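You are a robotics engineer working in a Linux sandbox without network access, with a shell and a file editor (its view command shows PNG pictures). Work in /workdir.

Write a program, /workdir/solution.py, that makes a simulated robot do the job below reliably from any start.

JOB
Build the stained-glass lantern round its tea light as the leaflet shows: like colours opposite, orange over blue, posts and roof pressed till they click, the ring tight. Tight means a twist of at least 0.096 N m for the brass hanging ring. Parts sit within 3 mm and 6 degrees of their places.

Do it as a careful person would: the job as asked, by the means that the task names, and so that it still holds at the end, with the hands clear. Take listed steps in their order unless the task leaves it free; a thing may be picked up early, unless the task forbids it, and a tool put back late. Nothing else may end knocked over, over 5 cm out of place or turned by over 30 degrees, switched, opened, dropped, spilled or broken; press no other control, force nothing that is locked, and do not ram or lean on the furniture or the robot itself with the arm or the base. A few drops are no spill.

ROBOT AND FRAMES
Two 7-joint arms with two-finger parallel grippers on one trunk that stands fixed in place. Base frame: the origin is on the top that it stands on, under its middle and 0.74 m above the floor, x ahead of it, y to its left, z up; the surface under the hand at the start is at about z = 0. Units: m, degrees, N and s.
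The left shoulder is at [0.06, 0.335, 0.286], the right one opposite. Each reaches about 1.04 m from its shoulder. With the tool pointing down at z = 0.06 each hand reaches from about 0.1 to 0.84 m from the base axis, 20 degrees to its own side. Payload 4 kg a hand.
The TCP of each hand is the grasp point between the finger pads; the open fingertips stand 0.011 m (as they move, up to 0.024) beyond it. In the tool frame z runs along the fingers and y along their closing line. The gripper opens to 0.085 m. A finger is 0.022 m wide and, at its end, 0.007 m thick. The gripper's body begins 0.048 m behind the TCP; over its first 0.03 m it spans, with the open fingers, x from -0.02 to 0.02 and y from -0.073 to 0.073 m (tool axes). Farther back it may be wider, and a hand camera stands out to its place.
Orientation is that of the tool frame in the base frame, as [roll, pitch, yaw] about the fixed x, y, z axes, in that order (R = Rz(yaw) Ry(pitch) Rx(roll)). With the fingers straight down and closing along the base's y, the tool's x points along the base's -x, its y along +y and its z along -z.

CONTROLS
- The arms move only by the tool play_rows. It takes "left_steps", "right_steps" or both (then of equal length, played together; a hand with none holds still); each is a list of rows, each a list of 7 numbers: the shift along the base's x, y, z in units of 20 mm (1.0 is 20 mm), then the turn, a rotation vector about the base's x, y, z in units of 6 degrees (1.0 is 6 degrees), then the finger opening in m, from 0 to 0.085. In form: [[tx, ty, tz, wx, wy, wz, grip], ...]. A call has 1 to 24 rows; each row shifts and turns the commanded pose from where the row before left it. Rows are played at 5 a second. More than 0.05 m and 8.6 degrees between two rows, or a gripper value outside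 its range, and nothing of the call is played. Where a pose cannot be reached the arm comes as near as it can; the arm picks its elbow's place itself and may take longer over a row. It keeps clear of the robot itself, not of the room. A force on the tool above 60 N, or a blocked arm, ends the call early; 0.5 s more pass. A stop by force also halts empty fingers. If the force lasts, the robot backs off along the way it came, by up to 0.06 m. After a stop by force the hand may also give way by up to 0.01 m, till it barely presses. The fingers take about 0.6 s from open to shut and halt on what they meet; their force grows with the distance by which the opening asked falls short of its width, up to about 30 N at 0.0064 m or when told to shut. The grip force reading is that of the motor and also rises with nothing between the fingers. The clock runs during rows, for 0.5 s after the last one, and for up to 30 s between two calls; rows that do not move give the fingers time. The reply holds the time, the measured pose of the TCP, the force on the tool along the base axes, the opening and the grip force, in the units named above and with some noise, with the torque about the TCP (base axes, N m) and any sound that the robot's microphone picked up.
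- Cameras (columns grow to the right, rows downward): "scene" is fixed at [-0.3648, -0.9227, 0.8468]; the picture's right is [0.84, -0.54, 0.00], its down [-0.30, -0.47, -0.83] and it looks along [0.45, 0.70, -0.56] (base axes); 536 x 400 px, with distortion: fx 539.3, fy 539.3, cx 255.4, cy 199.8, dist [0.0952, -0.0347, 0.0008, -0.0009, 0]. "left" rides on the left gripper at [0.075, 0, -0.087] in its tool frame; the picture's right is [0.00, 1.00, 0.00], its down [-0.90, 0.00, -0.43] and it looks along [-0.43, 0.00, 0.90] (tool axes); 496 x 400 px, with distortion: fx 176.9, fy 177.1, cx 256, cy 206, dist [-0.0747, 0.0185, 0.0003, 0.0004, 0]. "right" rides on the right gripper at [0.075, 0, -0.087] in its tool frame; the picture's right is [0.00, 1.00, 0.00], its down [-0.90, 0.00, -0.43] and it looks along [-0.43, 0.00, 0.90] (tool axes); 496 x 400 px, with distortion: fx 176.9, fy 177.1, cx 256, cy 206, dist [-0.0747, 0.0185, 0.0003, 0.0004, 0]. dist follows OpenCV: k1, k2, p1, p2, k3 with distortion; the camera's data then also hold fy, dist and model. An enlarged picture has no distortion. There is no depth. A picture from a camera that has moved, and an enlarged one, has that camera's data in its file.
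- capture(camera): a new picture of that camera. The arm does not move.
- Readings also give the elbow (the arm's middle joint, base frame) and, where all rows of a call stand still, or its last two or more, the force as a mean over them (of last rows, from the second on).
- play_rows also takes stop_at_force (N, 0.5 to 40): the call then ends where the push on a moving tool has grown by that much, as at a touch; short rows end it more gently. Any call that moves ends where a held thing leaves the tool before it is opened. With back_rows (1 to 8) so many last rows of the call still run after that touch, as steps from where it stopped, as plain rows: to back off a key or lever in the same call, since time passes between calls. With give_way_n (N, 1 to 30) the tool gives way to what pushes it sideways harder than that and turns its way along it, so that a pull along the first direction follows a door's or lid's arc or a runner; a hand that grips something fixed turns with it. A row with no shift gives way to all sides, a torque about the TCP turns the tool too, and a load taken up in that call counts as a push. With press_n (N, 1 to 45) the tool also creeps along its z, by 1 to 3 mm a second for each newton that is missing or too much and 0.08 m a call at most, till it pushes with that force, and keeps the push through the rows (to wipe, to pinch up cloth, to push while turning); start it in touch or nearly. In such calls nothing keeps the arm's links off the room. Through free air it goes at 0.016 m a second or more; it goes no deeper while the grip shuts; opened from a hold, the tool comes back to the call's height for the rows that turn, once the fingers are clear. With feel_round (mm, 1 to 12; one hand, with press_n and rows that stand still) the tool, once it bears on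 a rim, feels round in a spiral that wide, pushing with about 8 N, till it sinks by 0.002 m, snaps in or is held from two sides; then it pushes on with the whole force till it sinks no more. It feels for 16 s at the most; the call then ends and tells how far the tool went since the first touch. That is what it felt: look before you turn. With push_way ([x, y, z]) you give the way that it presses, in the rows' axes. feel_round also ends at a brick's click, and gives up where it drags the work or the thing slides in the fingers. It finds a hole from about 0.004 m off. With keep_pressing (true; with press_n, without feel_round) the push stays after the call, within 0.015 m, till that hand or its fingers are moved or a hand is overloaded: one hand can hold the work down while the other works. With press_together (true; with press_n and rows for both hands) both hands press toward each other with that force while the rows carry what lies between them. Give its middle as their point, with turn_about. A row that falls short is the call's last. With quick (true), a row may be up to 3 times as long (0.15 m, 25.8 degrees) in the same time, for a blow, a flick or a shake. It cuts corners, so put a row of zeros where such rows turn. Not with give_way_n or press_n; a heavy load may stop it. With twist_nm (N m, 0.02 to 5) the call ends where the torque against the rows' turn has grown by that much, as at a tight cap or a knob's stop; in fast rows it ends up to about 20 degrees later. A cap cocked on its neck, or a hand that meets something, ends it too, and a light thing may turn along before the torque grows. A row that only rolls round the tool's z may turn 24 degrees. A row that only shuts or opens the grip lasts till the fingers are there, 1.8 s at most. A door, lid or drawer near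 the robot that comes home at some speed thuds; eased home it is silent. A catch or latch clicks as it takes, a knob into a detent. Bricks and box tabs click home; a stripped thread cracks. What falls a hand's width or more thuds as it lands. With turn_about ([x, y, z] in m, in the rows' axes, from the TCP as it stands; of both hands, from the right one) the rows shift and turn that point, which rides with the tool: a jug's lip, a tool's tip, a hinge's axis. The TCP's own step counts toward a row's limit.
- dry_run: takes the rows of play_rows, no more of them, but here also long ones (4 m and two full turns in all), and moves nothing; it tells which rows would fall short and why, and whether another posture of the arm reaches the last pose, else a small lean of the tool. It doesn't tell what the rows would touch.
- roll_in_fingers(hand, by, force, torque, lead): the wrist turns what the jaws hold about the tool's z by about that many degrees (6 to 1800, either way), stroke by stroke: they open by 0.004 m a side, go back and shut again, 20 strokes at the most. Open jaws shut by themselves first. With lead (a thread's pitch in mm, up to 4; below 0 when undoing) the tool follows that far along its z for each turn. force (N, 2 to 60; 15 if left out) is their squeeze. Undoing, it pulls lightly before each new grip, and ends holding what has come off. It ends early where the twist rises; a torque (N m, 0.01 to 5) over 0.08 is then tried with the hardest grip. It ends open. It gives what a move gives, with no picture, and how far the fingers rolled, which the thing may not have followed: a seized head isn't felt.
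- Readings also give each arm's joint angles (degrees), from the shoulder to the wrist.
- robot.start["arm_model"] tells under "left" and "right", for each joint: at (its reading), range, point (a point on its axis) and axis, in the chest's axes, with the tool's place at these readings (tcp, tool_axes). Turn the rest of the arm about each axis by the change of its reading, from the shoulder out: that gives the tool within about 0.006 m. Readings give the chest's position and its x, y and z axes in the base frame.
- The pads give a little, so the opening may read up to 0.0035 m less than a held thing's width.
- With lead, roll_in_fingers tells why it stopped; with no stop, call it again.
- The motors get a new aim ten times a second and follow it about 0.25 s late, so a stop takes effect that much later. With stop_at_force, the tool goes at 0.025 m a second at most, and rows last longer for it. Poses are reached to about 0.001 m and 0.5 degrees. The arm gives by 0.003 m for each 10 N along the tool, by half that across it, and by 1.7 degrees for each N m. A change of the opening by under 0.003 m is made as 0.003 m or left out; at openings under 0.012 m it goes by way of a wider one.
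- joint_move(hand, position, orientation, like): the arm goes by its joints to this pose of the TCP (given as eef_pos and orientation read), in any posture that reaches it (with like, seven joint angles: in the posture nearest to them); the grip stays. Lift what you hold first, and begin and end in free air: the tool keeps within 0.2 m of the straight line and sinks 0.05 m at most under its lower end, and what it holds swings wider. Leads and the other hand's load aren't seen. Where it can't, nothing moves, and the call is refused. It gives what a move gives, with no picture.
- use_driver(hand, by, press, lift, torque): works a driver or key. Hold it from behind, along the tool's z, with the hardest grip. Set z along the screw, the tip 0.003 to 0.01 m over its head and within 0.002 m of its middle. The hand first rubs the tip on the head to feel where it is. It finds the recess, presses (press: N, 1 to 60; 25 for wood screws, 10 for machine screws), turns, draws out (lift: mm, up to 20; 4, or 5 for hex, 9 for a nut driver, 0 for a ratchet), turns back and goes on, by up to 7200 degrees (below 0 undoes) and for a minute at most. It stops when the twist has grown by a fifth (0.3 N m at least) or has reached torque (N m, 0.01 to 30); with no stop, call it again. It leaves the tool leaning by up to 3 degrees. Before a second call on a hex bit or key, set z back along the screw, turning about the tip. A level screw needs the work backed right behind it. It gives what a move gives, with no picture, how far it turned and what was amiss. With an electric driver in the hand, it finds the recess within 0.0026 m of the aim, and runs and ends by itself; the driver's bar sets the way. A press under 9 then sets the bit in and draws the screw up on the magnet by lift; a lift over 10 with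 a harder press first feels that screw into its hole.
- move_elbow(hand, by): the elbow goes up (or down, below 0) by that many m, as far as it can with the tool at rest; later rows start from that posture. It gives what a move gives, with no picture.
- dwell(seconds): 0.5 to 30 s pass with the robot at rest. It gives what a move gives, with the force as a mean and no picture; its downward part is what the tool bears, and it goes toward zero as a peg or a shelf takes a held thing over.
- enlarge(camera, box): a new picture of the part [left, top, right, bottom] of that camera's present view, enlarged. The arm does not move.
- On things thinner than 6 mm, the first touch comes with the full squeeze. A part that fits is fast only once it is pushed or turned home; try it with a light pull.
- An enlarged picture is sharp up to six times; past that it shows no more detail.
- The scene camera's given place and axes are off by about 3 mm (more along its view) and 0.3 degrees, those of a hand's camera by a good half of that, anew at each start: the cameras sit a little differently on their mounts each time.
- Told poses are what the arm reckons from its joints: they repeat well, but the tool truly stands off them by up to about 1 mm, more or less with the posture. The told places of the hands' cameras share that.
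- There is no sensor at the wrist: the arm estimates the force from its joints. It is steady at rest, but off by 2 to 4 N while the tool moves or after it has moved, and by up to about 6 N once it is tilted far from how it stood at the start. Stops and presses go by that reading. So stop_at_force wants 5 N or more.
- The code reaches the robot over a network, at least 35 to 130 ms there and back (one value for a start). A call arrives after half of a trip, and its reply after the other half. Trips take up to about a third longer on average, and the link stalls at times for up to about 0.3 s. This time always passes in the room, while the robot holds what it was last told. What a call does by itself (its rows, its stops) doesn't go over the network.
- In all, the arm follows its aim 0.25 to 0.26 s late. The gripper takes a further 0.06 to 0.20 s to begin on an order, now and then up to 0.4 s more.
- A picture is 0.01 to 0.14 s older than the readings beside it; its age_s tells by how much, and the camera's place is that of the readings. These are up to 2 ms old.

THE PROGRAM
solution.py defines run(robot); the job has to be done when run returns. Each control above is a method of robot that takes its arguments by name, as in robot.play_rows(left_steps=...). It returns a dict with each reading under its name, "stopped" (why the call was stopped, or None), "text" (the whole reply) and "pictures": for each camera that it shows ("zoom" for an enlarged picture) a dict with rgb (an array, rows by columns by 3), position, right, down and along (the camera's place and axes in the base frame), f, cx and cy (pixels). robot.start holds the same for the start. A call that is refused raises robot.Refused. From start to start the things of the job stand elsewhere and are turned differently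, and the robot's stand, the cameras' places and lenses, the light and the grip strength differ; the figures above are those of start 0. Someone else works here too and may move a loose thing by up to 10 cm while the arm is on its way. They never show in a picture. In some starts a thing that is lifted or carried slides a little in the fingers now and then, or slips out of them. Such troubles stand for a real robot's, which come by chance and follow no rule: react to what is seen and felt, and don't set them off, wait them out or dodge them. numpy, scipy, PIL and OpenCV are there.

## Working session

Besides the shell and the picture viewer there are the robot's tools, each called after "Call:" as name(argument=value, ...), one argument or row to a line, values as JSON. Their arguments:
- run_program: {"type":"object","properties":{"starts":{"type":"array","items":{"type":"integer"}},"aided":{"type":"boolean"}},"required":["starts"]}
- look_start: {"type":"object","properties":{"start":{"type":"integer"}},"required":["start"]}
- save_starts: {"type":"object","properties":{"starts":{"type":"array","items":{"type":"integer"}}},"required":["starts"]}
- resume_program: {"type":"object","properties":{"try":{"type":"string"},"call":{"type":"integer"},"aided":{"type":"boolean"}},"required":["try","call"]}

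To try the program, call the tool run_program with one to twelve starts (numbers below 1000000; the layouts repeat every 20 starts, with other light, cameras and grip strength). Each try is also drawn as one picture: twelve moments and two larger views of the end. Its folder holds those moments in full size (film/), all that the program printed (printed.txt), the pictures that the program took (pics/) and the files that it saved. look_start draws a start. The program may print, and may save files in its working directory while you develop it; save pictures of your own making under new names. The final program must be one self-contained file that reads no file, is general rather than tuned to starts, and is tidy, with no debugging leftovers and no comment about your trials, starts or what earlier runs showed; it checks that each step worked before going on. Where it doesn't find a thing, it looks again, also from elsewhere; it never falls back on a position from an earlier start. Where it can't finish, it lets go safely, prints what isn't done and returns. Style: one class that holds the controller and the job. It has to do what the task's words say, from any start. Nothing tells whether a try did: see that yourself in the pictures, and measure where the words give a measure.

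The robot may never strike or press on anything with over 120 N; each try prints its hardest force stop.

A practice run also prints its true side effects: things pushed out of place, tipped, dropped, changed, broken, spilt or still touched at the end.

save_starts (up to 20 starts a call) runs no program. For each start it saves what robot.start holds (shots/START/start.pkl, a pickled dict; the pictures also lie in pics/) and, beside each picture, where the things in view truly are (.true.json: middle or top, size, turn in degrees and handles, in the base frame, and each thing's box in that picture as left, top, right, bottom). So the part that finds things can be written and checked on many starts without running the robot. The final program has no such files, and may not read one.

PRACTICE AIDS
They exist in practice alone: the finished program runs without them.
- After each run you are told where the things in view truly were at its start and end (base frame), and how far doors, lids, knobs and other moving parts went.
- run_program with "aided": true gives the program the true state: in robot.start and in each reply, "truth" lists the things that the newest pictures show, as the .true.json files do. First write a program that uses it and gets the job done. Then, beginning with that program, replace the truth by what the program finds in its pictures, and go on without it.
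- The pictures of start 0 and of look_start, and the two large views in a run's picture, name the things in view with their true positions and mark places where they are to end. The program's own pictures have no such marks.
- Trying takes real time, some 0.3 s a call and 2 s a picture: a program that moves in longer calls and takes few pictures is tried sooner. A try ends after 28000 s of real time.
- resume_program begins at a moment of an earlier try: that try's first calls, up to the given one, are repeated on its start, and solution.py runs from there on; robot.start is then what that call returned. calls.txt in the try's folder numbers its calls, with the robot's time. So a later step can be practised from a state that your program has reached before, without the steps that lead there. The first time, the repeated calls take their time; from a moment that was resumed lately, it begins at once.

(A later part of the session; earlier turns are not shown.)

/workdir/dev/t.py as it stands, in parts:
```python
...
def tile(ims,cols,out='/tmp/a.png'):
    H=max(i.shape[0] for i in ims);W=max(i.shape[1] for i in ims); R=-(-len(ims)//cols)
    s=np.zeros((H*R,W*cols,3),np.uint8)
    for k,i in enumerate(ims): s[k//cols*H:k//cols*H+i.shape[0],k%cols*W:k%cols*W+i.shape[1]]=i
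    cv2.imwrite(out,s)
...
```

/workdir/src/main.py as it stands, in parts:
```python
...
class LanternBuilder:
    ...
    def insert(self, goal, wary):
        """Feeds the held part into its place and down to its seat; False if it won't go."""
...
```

```bash
cd /workdir; cat > dev/ev.sh <<'E'
#!/bin/bash
for d in "$@"; do echo "### $d"; grep -E '!!|R (match|grab|hand_over|lay_down|regrip)' $d/log.txt | grep -v "heard=.*snap.* stopped=None" | grep -vE 'retrieve -> False|sight -> False|inspect -> None' | sed -E 's/mount_part\///; s/; the commanded.*//; s/ y \[.*\] w/ w/; s/ +/ /g; s/grooved lantern //; s/heard=None //' | cut -c1-${W:-170}; done
E
chmod +x dev/ev.sh; dev/ev.sh runs/025_start{8,10,11}; for s in 8 10; do grep '^    #' runs/025_start$s/log.txt | tail -9 | sed -E 's/ Tz.* op/ op/' | cut -c1-190; done
```

```text
### runs/025_start8
 !! #73 t114.9 step 1 place/sight/travel heard=thud clicks=0 stopped=None
 !! DROP step 1 post row 3 of 5 up; foot [ 272.79 -364.83 180.9 ] heard thud
 R match037 q 1.49 at [ 157.36 -382.09 21.9 ] tilt 103 yaw -174 | truth post [0.158, -0.382, 0.021] yaw -71.0 tilt 104
 R grab -> True: cost 2.4 right at [ 185.45 -371.69 29.06] z [-0.47 -0.17 -0.87] w 16 proper False
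 R lay_down -> None #170 t 264.8
### runs/025_start10
 !! DROP step 0 tea light row 1 of 4 up; foot [320.38 199.84 157.4 ] heard None
 !! #90 t148.8 step 1 place/sight/travel heard=thud clicks=0 stopped=None
 !! DROP step 1 post row 11 of 5 up; foot [308.93 -48.78 181.1 ] heard thud
 !! #163 t249.7 step 3 place/sight/travel heard=thud clicks=2 stopped=None
 !! DROP step 3 post row 4 of 5 up; foot [ 217.29 -388.09 181.71] heard thud
### runs/025_start11
 !! #45 t70.7 step 0 place/sight/travel heard=thud clicks=0 stopped=None
 !! DROP step 0 tea light row 4 of 4 up; foot [315.14 127.79 157.7 ] heard thud
 !! #119 step 2 slide 1.4
 !! #149 step 3 slide 39.0
 !! #177 t255.0 step 4 place/sight/travel heard=thud clicks=3 stopped=None
 !! DROP step 4 post row 3 of 5 up; foot [ 216.37 -424.52 181.52] heard thud
 R match047 q 0.95 at [ 278.3 -240.05 23.54] tilt 87 yaw 3 | truth short red pane [0.213, -0.255, 0.035] yaw 0.0 tilt 0
 R match050 q 1.03 at [ 324.6 -287.74 17. ] tilt 90 yaw -89 | truth short red pane [0.213, -0.3, 0.035] yaw 0.0 tilt 0
 R match055 q 0.29 at [431.19 453.29 21.37] tilt 21 yaw 179 | truth grey glazing bar [0.213, 0.365, 0.028] yaw 0.0 tilt 0
 R match058 q 0.97 at [ 278.04 -241.25 18.31] tilt 90 yaw -1 | truth short red pane [0.213, -0.255, 0.035] yaw 0.0 tilt 0
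 R match061 q 0.96 at [ 277.28 -241.37 15.01] tilt 89 yaw 3 | truth short red pane [0.213, -0.255, 0.035] yaw 0.0 tilt 0
 R match066 q 1.00 at [ 324.24 -286.94 17.87] tilt 91 yaw 90 | truth short red pane [0.213, -0.3, 0.035] yaw 0.0 tilt 0
 R match069 q 0.53 at [ 212.34 -313.71 5.9 ] tilt 132 yaw 104 | truth short red pane [0.213, -0.3, 0.035] yaw 0.0 tilt 0
 R match074 q 0.91 at [ 278.36 -240.13 18.6 ] tilt 82 yaw 5 | truth short red pane [0.213, -0.255, 0.035] yaw 0.0 tilt 0
 R match077 q 0.97 at [ 278.94 -240.96 18.9 ] tilt 93 yaw 176 | truth short red pane [0.213, -0.255, 0.035] yaw 0.0 tilt 0
 R match080 q 0.29 at [434.7 477.66 23.96] tilt 151 yaw 174 | truth grey glazing bar [0.213, 0.365, 0.028] yaw 0.0 tilt 0
 R match085 q 0.98 at [ 278.56 -247.06 21.6 ] tilt 91 yaw -1 | truth short red pane [0.213, -0.255, 0.035] yaw 0.0 tilt 0
 R match088 q 1.00 at [ 324.16 -194.33 17.11] tilt 91 yaw 90 | truth short orange pane [0.213, -0.21, 0.035] yaw 0.0 tilt 0
 R match093 q 1.02 at [ 324.67 -194.45 18.18] tilt 90 yaw -90 | truth short orange pane [0.213, -0.21, 0.035] yaw 0.0 tilt 0
 R match096 q 0.30 at [431.21 472.6 25.63] tilt 153 yaw -93 | truth grey glazing bar [0.213, 0.365, 0.028] yaw 0.0 tilt 0
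 R match099 q 0.96 at [ 278.57 -240.53 23.02] tilt 86 yaw 176 | truth short red pane [0.213, -0.255, 0.035] yaw 0.0 tilt 0
 R match104 q 1.00 at [ 324.52 -285.92 19.71] tilt 89 yaw 89 | truth short red pane [0.213, -0.3, 0.035] yaw 0.0 tilt 0
 R match107 q 0.57 at [ 221.53 -307.82 17.64] tilt 91 yaw 90 | truth short red pane [0.213, -0.3, 0.035] yaw 0.0 tilt 0
 R match112 q 0.98 at [ 278.28 -240.04 18.33] tilt 92 yaw 5 | truth short red pane [0.213, -0.255, 0.035] yaw 0.0 tilt 0
 R match115 q 1.07 at [ 278.39 -240.73 25.9 ] tilt 87 yaw 177 | truth short red pane [0.213, -0.255, 0.035] yaw 0.0 tilt 0
 R match118 q 0.32 at [448.96 494.1 -18.1 ] tilt 30 yaw 96 | truth grey glazing bar [0.213, 0.365, 0.028] yaw 0.0 tilt 0
    #186 t296.7 fetch/retrieve/find_fallen/travel/park l n0 tcp [339.9 389.9 310.3]  F[0.7, -2.4, -0.7] op 84.9 J [ 99 -43  62 110  37  93 137] Ez 599
    #187 t299.7 fetch/retrieve/find_fallen/travel l n12 tcp [398.9  89.3 179.3]  F[1.2, -2.4, -1.1] op 84.9 J [168 -48 107  97  38  76 110] Ez 573
    #189 t301.4 fetch/retrieve/find_fallen/travel l n5 tcp [395.3  33.3 181.9]  F[0.8, -2.7, -1.4] op 84.9 J [176 -59  94  91  50  87  97] Ez 505
    #190 t302.6 fetch/retrieve/find_fallen/travel/park l n18 tcp [394.8  34.9 270.4]  F[1.5, -2.0, -0.8] op 84.9 J [175 -52  92  82  42  95 101] Ez 551
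    #191 t306.8 fetch/retrieve/find_fallen/travel/park l n0 tcp [340.  389.9 309.7]  F[-0.1, -0.9, -1.6] op 84.9 J [ 98 -42  63 110  36  92 139] Ez 603
    #192 t309.9 fetch/retrieve/find_fallen/travel l n13 tcp [392.3  33.5 189.3]  F[-0.4, -3.1, -1.2] op 84.9 J [175 -59  93  91  50  87  95] Ez 509
    #193 t311.2 use/park l n18 tcp [392.3  34.7 275.2]  F[0.4, -3.0, -2.0] op 84.9 J [175 -48  96  82  38  92 103] Ez 574
    #194 t315.4 use/park l n0 tcp [339.9 389.8 310. ]  F[-0.6, -2.2, -2.2] op 84.9 J [100 -44  61 110  37  94 136] Ez 595
    #195 t316.4 use/park r n2 tcp [ 339.7 -389.9  310. ]  F[0.9, 0.9, -1.5] op 30.4 J [ -69   51 -120  107   43  102  127] Ez 553
    #177 t274.9 fetch/retrieve/find_fallen/travel/park l n0 tcp [339.7 390.3 310.4]  F[-1.9, -0.7, 0.3] op 85.3 J [101 -45  61 109  38  95 135] Ez 588
    #178 t278.1 fetch/retrieve/find_fallen/travel l n13 tcp [400.2  45.8 180.7]  F[-1.5, -0.6, -0.9] op 85.3 J [175 -51 107  91  40  79 106] Ez 556
    #180 t279.6 fetch/retrieve/find_fallen/travel l n5 tcp [401.1  34.5 181.7]  F[-1.3, -0.3, -0.9] op 85.3 J [175 -60  93  90  51  88  96] Ez 498
    #181 t280.8 fetch/retrieve/find_fallen/travel/park l n18 tcp [403.5  34.6 257. ]  F[-1.3, -0.7, -0.6] op 85.3 J [175 -52  94  82  43  93 102] Ez 549
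    #182 t284.8 fetch/retrieve/find_fallen/travel/park l n0 tcp [339.2 390.2 310. ]  F[-1.6, -1.8, 0.1] op 85.3 J [103 -48  58 110  40  98 131] Ez 571
    #183 t288.1 fetch/retrieve/find_fallen/travel l n15 tcp [392.2  34.  201.9]  F[-1.8, -1.5, 0.0] op 85.3 J [175 -59  91  91  51  90  94] Ez 507
    #184 t289.3 use/park l n16 tcp [392.9  35.4 275.7]  F[-1.3, -2.4, 0.7] op 85.3 J [175 -52  89  83  44  96  99] Ez 549
    #185 t293.5 use/park l n0 tcp [339.8 389.7 310. ]  F[-0.7, -0.9, 0.7] op 85.3 J [ 98 -42  62 110  36  92 139] Ez 604
    #186 t294.5 use/park r n2 tcp [ 340.1 -389.6  310.5]  F[0.4, -0.6, 0.8] op 28.9 J [ -84   32 -107  107   31   85  151] Ez 646
```

```bash
cd /workdir; grep -h -B1 ' n0 ' runs/02[0-4]_*/log.txt | sed -E 's/.* t[0-9.]+ //; s/ +F.* J / J /; s/ +/ /g' | grep -v '^--' | paste - - | cut -c1-230 | head -12; echo; grep -h -B1 ' n0 ' runs/025_*/log.txt | sed -E 's/.* t[0-9.]+ //; s/ +F.* J / J /; s/ +/ /g; s/[a-z_]+\///g' | grep -v '^--' | paste - - | cut -c1-200 | head -24; echo; grep -h 'use/park' runs/024_start14/log.txt | sed -E 's/.* t[0-9.]+ //; s/ +F.* J / J /; s/ +/ /g; s/[a-z_]+\///g' | head -14
```

```text
retrieve/grab/use/park r n18 tcp [ 360.3 -320.5 309.6] J [105 -28 73 108 27 82 142] Ez 659	retrieve/grab/use/park r n0 tcp [ 360.2 -319.9 310.4] J [ -60 43 -112 105 40 94 124] Ez 597
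retrieve/grab/park l n19 tcp [360.1 318.9 309.4] J [ 98 -19 77 108 19 78 154] Ez 686	retrieve/grab/park l n0 tcp [359.7 319.9 309.8] J [ -60 43 -112 105 39 93 124] Ez 599
retrieve/grab/park l n19 tcp [356.4 304.5 309.9] J [-115 0 -117 106 0 73 175] Ez 707	retrieve/grab/park l n0 tcp [360.4 319.7 310.1] J [ -60 43 -112 105 39 93 124] Ez 597
place/lay_down/travel/park l n15 tcp [358.5 310.8 311.3] J [-115 -2 -114 105 0 74 176] Ez 706	place/lay_down/travel/park l n0 tcp [360.2 319.9 310.4] J [ -60 43 -112 105 40 94 124] Ez 596
 R prod 139.70000000000002	 r n0 tcp [280.7 -1.1 179.3] J [ 13 37 -66 106 37 63 86] Ez 627
 R prod 141.1	 r n0 tcp [ 279. -100.4 179.1] J [ -8 30 -75 119 35 58 95] Ez 654
 R prod 139.20000000000002	 r n0 tcp [180.3 -1.2 179.7] J [ 23 30 -66 114 33 58 75] Ez 654
 R prod 141.7	 r n0 tcp [ 179.7 -100.1 179.7] J [ -3 21 -81 128 27 52 86] Ez 680
fetch/survey/travel/park l n8 tcp [345.2 279.6 310.4] J [-169 -3 -173 104 -1 80 175] Ez 706	fetch/survey/travel/park l n0 tcp [360.5 320.1 309.8] J [ -60 43 -112 105 40 94 123] Ez 595
fetch/survey/travel/park l n9 tcp [364.1 278.3 313.8] J [-170 -4 -174 101 -1 79 176] Ez 705	fetch/survey/travel/park l n0 tcp [360. 320. 310.1] J [ -60 43 -112 105 40 94 124] Ez 595
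fetch/survey/travel/park r n8 tcp [ 345.3 -280.2 309.1] J [-169 -3 -173 104 -1 79 175] Ez 706	fetch/survey/travel/park r n0 tcp [ 359.6 -320.4 310. ] J [ -67 32 -104 105 32 85 137] Ez 644
fetch/survey/travel/park r n8 tcp [ 344. -277.6 309.4] J [-170 -3 -174 104 -1 80 175] Ez 706	fetch/survey/travel/park r n0 tcp [ 359.8 -320. 310.2] J [ -67 32 -104 105 32 85 137] Ez 644

park r n20 tcp [ 340.5 -389.5 309.9] J [ 71 -14 70 110 13 76 175] Ez 696	park r n0 tcp [ 340.5 -390. 309.7] J [ -80 37 -110 106 34 88 144] Ez 626
park l n22 tcp [339.7 390.2 309.6] J [ 70 -14 70 110 13 76 175] Ez 696	park l n0 tcp [340. 389.4 310.3] J [ -80 37 -110 106 34 88 145] Ez 627
park l n23 tcp [340.3 389. 309.4] J [ 70 -14 70 110 13 76 175] Ez 696	park l n0 tcp [340. 390.1 309.5] J [ -80 37 -110 107 34 88 145] Ez 626
park r n10 tcp [ 320.7 -278. 309. ] J [-169 -4 -174 104 -1 84 175] Ez 706	park r n0 tcp [ 340.3 -390.1 309.7] J [ -81 37 -110 107 34 88 145] Ez 625
park r n20 tcp [ 340.5 -389.9 309.2] J [ 70 -14 69 110 14 76 175] Ez 696	park r n0 tcp [ 340.5 -390.1 310.3] J [ -80 37 -110 107 34 88 144] Ez 626
park l n22 tcp [339.6 390.2 309.7] J [ 70 -14 69 110 14 76 175] Ez 696	park l n0 tcp [339.8 389.8 309.7] J [ -80 37 -110 107 34 88 144] Ez 624
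park r n10 tcp [ 321.5 -278.2 308.4] J [-170 -4 -175 104 -1 84 176] Ez 706	park r n0 tcp [ 339.9 -390.2 309.6] J [ -81 37 -110 107 34 88 144] Ez 625
park l n22 tcp [340.4 389.9 309.3] J [ 71 -14 70 110 14 76 175] Ez 696	park l n0 tcp [340.2 389.9 310.3] J [ 98 -42 63 109 36 92 139] Ez 605
park l n10 tcp [340.3 390.3 310.5] J [ 97 -40 64 109 35 91 140] Ez 610	park l n0 tcp [340.2 390.3 310.5] J [ 98 -42 63 109 36 92 139] Ez 605
park l n17 tcp [340.2 390.9 310.2] J [101 -45 61 109 38 95 135] Ez 587	park l n0 tcp [339.7 390.3 310.4] J [101 -45 61 109 38 95 135] Ez 588
park l n18 tcp [403.5 34.6 257. ] J [175 -52 94 82 43 93 102] Ez 549	park l n0 tcp [339.2 390.2 310. ] J [103 -48 58 110 40 98 131] Ez 571
park l n16 tcp [392.9 35.4 275.7] J [175 -52 89 83 44 96 99] Ez 549	park l n0 tcp [339.8 389.7 310. ] J [ 98 -42 62 110 36 92 139] Ez 604
park l n22 tcp [339.5 390.3 310.2] J [ 71 -14 70 110 13 76 175] Ez 696	park l n0 tcp [340.2 389.3 309.6] J [ -80 37 -110 107 34 88 145] Ez 626
park l n22 tcp [340.8 389.7 309.3] J [ 70 -14 69 110 13 76 175] Ez 696	park l n0 tcp [339.8 390.1 309.6] J [ -80 37 -110 107 34 88 144] Ez 626
park r n10 tcp [ 322.2 -274.7 310. ] J [-171 -4 -176 103 -1 85 176] Ez 705	park r n0 tcp [ 340.1 -390.3 310.3] J [ -81 37 -110 107 34 88 145] Ez 625
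park r n10 tcp [ 321.2 -274.8 309.7] J [-170 -4 -175 103 -1 85 175] Ez 705	park r n0 tcp [ 339.7 -389.8 310.5] J [ -80 37 -110 107 34 88 145] Ez 626
park r n20 tcp [ 339.4 -389.8 309.1] J [ 70 -14 69 110 14 76 175] Ez 696	park r n0 tcp [ 340. -389.8 309.9] J [ -80 37 -110 107 35 88 144] Ez 624
park l n22 tcp [340.2 390.1 310.1] J [ 70 -14 69 110 13 76 175] Ez 696	park l n0 tcp [339.8 390.3 309.6] J [ -80 37 -110 107 34 88 145] Ez 625
park r n19 tcp [ 340.2 -389.9 309.5] J [ 71 -15 69 110 14 76 174] Ez 694	park r n0 tcp [ 339.8 -389.6 309.7] J [ -80 38 -111 107 35 89 144] Ez 623
park l n21 tcp [340.8 389.8 309.7] J [ 70 -13 70 110 13 76 176] Ez 696	park l n0 tcp [340.4 389.6 310.1] J [ -80 37 -110 107 34 88 144] Ez 625
park l n22 tcp [339.7 390.2 310.1] J [ 70 -14 69 110 14 76 175] Ez 696	park l n0 tcp [340.2 389.6 310.2] J [ -80 37 -110 107 34 88 145] Ez 626
park l n22 tcp [339.4 389.4 310. ] J [ 70 -14 69 110 13 76 175] Ez 696	park l n0 tcp [340.5 390. 310. ] J [ 98 -42 63 109 36 92 139] Ez 605
park l n10 tcp [339.9 390.5 310.3] J [ 97 -41 63 109 36 92 140] Ez 609	park l n0 tcp [339.9 390.4 310.2] J [ 98 -41 63 109 36 92 139] Ez 606
park l n10 tcp [340.2 390.1 310.3] J [ 97 -41 63 110 36 91 140] Ez 608	park l n0 tcp [340.1 389.9 310.4] J [ 98 -41 63 110 36 92 139] Ez 605

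park l n9 tcp [360. 319.5 310.1] J [ -68 30 -102 105 29 83 141] Ez 655
park l n20 tcp [360.3 320. 310.1] J [-73 20 -94 105 20 78 154] Ez 684
park r n16 tcp [ 360. -319.8 309.8] J [-71 24 -98 105 24 80 148] Ez 672
park l n18 tcp [360.2 320.3 310. ] J [ -63 39 -109 105 36 90 129] Ez 616
park r n14 tcp [ 359.8 -320.3 309.8] J [ -60 44 -112 105 40 94 123] Ez 594
park l n16 tcp [360.1 319.9 310. ] J [-74 18 -94 105 19 77 155] Ez 687
park r n2 tcp [ 360.6 -319.5 309.7] J [ -59 44 -112 105 40 94 123] Ez 594
```

```bash
cd /workdir; ls runs/025_start11 | grep -E '^p0(3[0-9]|4[0-9])_.*png' | tr '\n' ' '; python3 - <<'E'
import cv2,glob,numpy as np,sys
sys.path.insert(0,'dev')
from t import tile
r='runs/025_start11'
fs=sorted(glob.glob(r+'/p*_04_survey.png'))[:4]+sorted(glob.glob(r+'/p*_03_check_slide.png'))[:2]
ims=[]
for g in fs:
    im=cv2.imread(g); im=(255*(im/255.)**0.8).astype(np.uint8); cv2.putText(im,g.split('/')[-1][:-4],(2,14),0,0.5,(255,255,255),1); ims.append(im)
tile(ims,3)
E
```

```text
p030_02_check_hold.png p031_02_sight.png p032_02_check_slide.png p033_02_in_place.png p034_03_inspect.png p035_03_inspect.png p036_03_check_hold.png p037_03_sight.png p038_03_check_slide.png p039_03_in_place.png p040_04_inspect.png p041_04_inspect.png p042_04_check_hold.png p043_04_survey.png p044_04_survey.png p045_04_find_fallen.png p046_04_find_fallen.png p047_04_find_fallen.png p048_04_find_fallen.png p049_04_find_fallen.png 
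```

View /tmp/a.png

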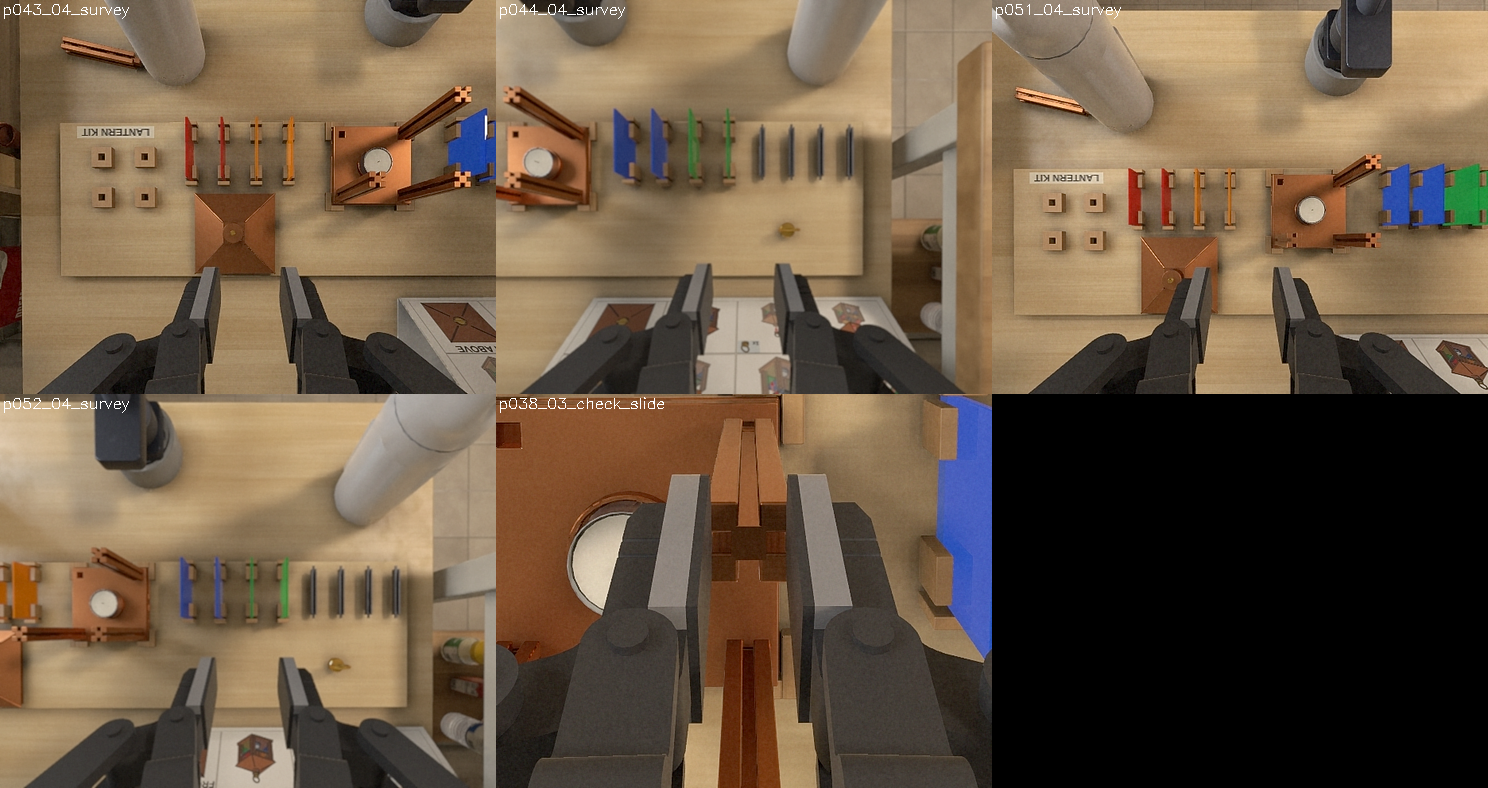

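```bash
cd /workdir; W=150 dev/ev.sh runs/025_start{7,9,2} | grep -v 'heard=thud'; dev/ev.sh runs/025_start{0,1,3,4,5,6} | grep -vE 'heard=thud|DROP|R lay|R match|hand_over -> True|grab -> True' | cut -c1-150
```

```text
### runs/025_start7
 !! DROP step 1 post row 2 of 5 up; foot [ 273.66 -365. 181.2 ] heard None
 !! #102 step 1 slide 2.5
 !! DROP step 2 post row 2 of 5 up; foot [ 274.09 -424.41 182.19] heard thud
 R match038 q 1.49 at [ 301.91 -421.62 28.01] tilt 92 yaw -148 | truth post [0.301, -0.421, 0.028] yaw 37.0 tilt 92
 R grab -> True: cost 0.2 right at [ 301.91 -421.62 28.01] z [ 0. 0. -1.] w 16 proper False
 R lay_down -> None #161 t 278.8
 R match043 q 1.54 at [325.51 98.61 21.59] tilt 94 yaw -35 | truth post [0.327, 0.1, 0.023] yaw -2.0 tilt 90
 R grab -> True: cost -0.7 left at [325.76 129.34 23.73] z [ 0. 0.07 -1. ] w 16 proper True
 R hand_over -> True #196 t 350.8
 R match056 q 0.30 at [431.21 452. 26.84] tilt 22 yaw -98 | truth grey glazing bar [0.213, 0.365, 0.028] yaw 0.0 tilt 0
 R match059 q 1.36 at [ 218.36 -425.55 43.3 ] tilt 75 yaw -175 | truth post [0.217, -0.425, 0.045] yaw -90.0 tilt 76
 R grab -> True: cost 0.7 right at [ 248.16 -425.21 35.52] z [-0.25 -0. -0.97] w 16 proper True
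 R hand_over -> True #278 t 463.1
 !! DROP step 3 post row 3 of 3 up; foot [294.51 -7.06 194.56] heard thud
 R match067 q 1.55 at [ 156.4 -425.05 20.57] tilt 104 yaw -175 | truth short red pane [0.213, -0.3, 0.035] yaw 0.0 tilt 0
 !! #302 t507.4 step 3 fetch/retrieve/grab clicks=2 stopped=stopped in row 7 (right hand): the held thing left the tool
 !! #302 step 3 grab -> False
 R grab -> False: cost 2.3 right at [ 156.4 -425.05 20.57] z [-0.5 -0. -0.87] w 16 proper False
 R match072 q 1.39 at [229.45 38.84 23.59] tilt 90 yaw -93 | truth post [0.23, 0.038, 0.023] yaw 0.0 tilt 90
 R grab -> None: cost 3.6 right at [198.66 38.29 23.39] z [ 0.71 0.01 -0.71] w 16 proper False
 R grab -> True: cost 4.7 left at [260.25 39.39 23.79] z [-0.68 -0.27 -0.68] w 16 proper False
 R lay_down -> None #333 t 586.2
 R match077 q 1.57 at [ 197.78 -423.72 30.6 ] tilt 105 yaw -89 | truth short red pane [0.213, -0.3, 0.035] yaw 0.0 tilt 0
 R grab -> True: cost 1.6 right at [ 227.54 -423.47 38.53] z [-0.26 -0. -0.97] w 16 proper False
 R lay_down -> None #358 t 641.1
 R match083 q 1.45 at [319.33 184.91 37.52] tilt 70 yaw 179 | truth post [0.325, 0.099, 0.023] yaw -106.0 tilt 90
 R grab -> True: cost 0.4 left at [319.65 156.01 48.17] z [ 0. 0. -1.] w 16 proper False
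 R lay_down -> None #383 t 697.5
 R match090 q 1.58 at [289.5 247.74 22.32] tilt 90 yaw -122 | truth grey glazing bar [0.213, 0.245, 0.028] yaw 0.0 tilt 0
 R grab -> True: cost 0.8 left at [289.51 216.94 22.12] z [ 0. 0. -1.] w 16 proper False
 R lay_down -> None #412 t 764.5
 R match095 q 1.56 at [324.48 98.52 22.04] tilt 91 yaw 180 | truth post [0.325, 0.099, 0.023] yaw -8.0 tilt 90
 R grab -> True: cost -0.7 left at [324.48 129.32 22.39] z [-0. 0.01 -1. ] w 16 proper True
 R hand_over -> True #445 t 832.6
 R match106 q 1.57 at [343.86 241.25 21.45] tilt 89 yaw 25 | truth grey glazing bar [0.213, 0.245, 0.028] yaw 0.0 tilt 0
 R grab -> None: cost -0.6 left at [343.73 272.04 20.98] z [ 0. -0.02 -1. ] w 16 proper True
 R grab -> True: cost 0.0 left at [343.86 241.25 21.45] z [-0. -0. -1.] w 16 proper False
 R lay_down -> None #492 t 911.3
 R match111 q 1.56 at [325.8 119.82 23.06] tilt 91 yaw -180 | truth tall blue pane [0.213, 0.11, 0.045] yaw 0.0 tilt 0
 R grab -> True: cost -0.7 left at [325.75 150.62 23.41] z [-0. 0.01 -1. ] w 16 proper True
 R hand_over -> True #525 t 977.9
 !! DROP step 4 post row 2 of 3 up; foot [314.84 -10.93 201.17] heard thud
 R match119 q 1.53 at [308.81 46.43 23.35] tilt 91 yaw 12 | truth post [0.272, -0.008, 0.077] yaw -90.0 tilt 0
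 R grab -> True: cost 0.8 left at [302.44 76.57 23.06] z [ 0. 0. -1.] w 16 proper False
 R lay_down -> None #553 t 1033.0
 R match124 q 1.59 at [319.53 168.28 22.84] tilt 90 yaw -10 | truth tall green pane [0.213, 0.155, 0.045] yaw 0.0 tilt 0
 R grab -> True: cost -0.5 right at [319.43 137.48 23. ] z [-0. -0.01 -1. ] w 16 proper True
 R hand_over -> True #587 t 1106.2
### runs/025_start9
 !! DROP step 3 post row 8 of 5 up; foot [ 252.16 -235.41 181.21] heard thud
 R match042 q 0.35 at [399.14 486.47 -52.48] tilt 43 yaw -2 | truth grey glazing bar [0.213, 0.365, 0.028] yaw 0.0 tilt 0
 R match045 q 1.28 at [ 300.05 -297.66 32.08] tilt 97 yaw 72 | truth post [0.302, -0.298, 0.032] yaw -107.0 tilt 97
 R grab -> True: cost 0.4 right at [ 300.05 -297.66 32.08] z [-0.12 0.03 -0.99] w 16 proper False
 R lay_down -> None #211 t 337.9
 R match050 q 1.61 at [331.65 119.76 21.91] tilt 91 yaw 0 | truth post [0.333, 0.12, 0.023] yaw -180.0 tilt 90
 !! #241 step 4 grab -> False
 R grab -> False: cost -0.7 left at [331.67 150.56 22.44] z [ 0. 0.02 -1. ] w 16 proper True
 R match055 q 1.60 at [329.92 120.43 22.05] tilt 90 yaw -178 | truth post [0.331, 0.121, 0.023] yaw 180.0 tilt 90
 R grab -> True: cost 0.0 left at [329.92 120.43 22.05] z [-0. 0. -1.] w 16 proper False
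 R lay_down -> None #279 t 489.1
 R match060 q 1.61 at [313.84 220.36 26.18] tilt 95 yaw -112 | truth post [0.315, 0.221, 0.027] yaw -180.0 tilt 94
 R grab -> True: cost -0.8 left at [313.82 251.03 29.01] z [-0. 0.09 -1. ] w 16 proper True
 R hand_over -> True #326 t 586.2
 !! DROP step 4 post row 3 of 3 up; foot [297.2 -25.31 194.36] heard thud
 R match068 q 1.53 at [304.04 41.32 22.61] tilt 91 yaw 52 | truth post [0.305, 0.041, 0.023] yaw 17.0 tilt 90
 R grab -> True: cost 0.8 left at [295.92 71.03 22.28] z [ 0. 0. -1.] w 16 proper False
 R lay_down -> None #366 t 674.1
 R match073 q 1.62 at [320.21 178.47 23.06] tilt 90 yaw 180 | truth post [0.321, 0.179, 0.023] yaw 180.0 tilt 90
 !! #400 t747.0 step 4 fetch/retrieve/grab clicks=3 stopped=stopped in row 4 (right hand): the held thing left the tool
 !! #400 step 4 grab -> False
 R grab -> False: cost -0.4 right at [320.19 147.67 23.03] z [ 0. 0. -1.] w 16 proper True
 R match079 q 1.61 at [320.69 164.95 22.2 ] tilt 91 yaw 146 | truth post [0.321, 0.165, 0.023] yaw -99.0 tilt 90
 R grab -> True: cost -0.5 right at [320.97 134.15 22.73] z [ 0. -0.02 -1. ] w 16 proper True
 R hand_over -> True #454 t 862.0
### runs/025_start2
 !! DROP step 0 tea light row 6 of 4 up; foot [311.46 56.82 157.3 ] heard thud
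 !! DROP step 1 post row 3 of 5 up; foot [ 272.59 -365.23 180.42] heard thud
 !! #111 step 1 slide 17.0
 !! DROP step 2 post row 5 of 5 up; foot [ 238.73 -350.82 181.8 ] heard thud
 !! #191 step 2 secure -> False
 !! #198 step 2 insert -> False
 !! #205 step 2 insert -> False
 R lay_down -> None #213 t 304.6
 R match057 q 1.58 at [325.75 144.39 23.29] tilt 90 yaw 0 | truth tall green pane [0.213, 0.155, 0.045] yaw 0.0 tilt 0
 R grab -> True: cost -0.6 right at [325.76 113.59 23.48] z [ 0. -0.01 -1. ] w 16 proper True
 R hand_over -> True #248 t 376.9
 R match068 q 0.30 at [429.73 459.44 29.75] tilt 160 yaw -3 | truth grey glazing bar [0.213, 0.365, 0.028] yaw 0.0 tilt 0
 R match071 q 1.51 at [ 273.05 -416.94 38.26] tilt 82 yaw 89 | truth post [0.273, -0.417, 0.039] yaw -90.0 tilt 83
 R grab -> True: cost 1.1 right at [ 273.05 -416.94 38.26] z [-0. 0.26 -0.97] w 16 proper False
 R lay_down -> None #297 t 458.0
 R match076 q 1.57 at [325.67 94.35 22.14] tilt 91 yaw 180 | truth post [0.326, 0.095, 0.023] yaw -8.0 tilt 90
 R grab -> True: cost -0.7 left at [325.71 125.14 22.49] z [ 0. 0.01 -1. ] w 16 proper True
 R hand_over -> True #332 t 530.6
 !! DROP step 3 post row 1 of 3 up; foot [330.63 3.07 209.28] heard thud
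 R match084 q 1.53 at [311.23 87.07 22.72] tilt 89 yaw 13 | truth post [0.312, 0.088, 0.023] yaw -167.0 tilt 90
 R grab -> True: cost -0.6 right at [318.4 57.12 22.32] z [-0. 0.01 -1. ] w 16 proper True
 R hand_over -> True #369 t 599.6
 R match095 q 1.54 at [ 273.41 -510.71 18.51] tilt 101 yaw 88 | truth post [0.273, -0.511, 0.019] yaw 90.0 tilt 102
 R grab -> True: cost 0.3 right at [ 273.41 -510.71 18.51] z [-0. -0. -1.] w 16 proper False
 R lay_down -> None #415 t 673.8
 R match100 q 1.58 at [325.59 111.51 22.01] tilt 93 yaw 0 | truth post [0.327, 0.113, 0.023] yaw -57.0 tilt 90
 R grab -> True: cost -0.7 left at [325.66 142.27 23.43] z [ 0. 0.05 -1. ] w 16 proper True
 R hand_over -> True #450 t 746.8
 !! #488 step 4 insert -> False
 !! #509 t803.9 step 4 place/insert/sink heard=snap clicks=4 stopped=stopped in row 3 (right hand): the force on the tool changed by as much as was as
 !! #524 t816.0 step 4 place/secure/press/ease_off heard=pop clicks=3 stopped=None
 !! #524 step 4 secure -> False
### runs/025_start0
 R grab -> None: cost 1.3 left at [ 261.49 -265.51 30.83] z [ 0. 0. -1.] w 16 proper False
### runs/025_start1
 !! #94 step 1 slide 1.8
 R grab -> None: cost 0.5 right at [ 212.06 -505.83 18.46] z [-0.02 0.22 -0.97] w 16 proper False
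 !! #258 step 4 slide 2.1
### runs/025_start3
 R grab -> None: cost 1.5 right at [ 260.88 -309.67 36.62] z [-0.26 0.02 -0.97] w 16 proper False
 R grab -> None: cost 1.8 right at [ 260.88 -309.67 36.62] z [-0.03 -0.5 -0.87] w 16 proper False
### runs/025_start4
### runs/025_start5
### runs/025_start6
```

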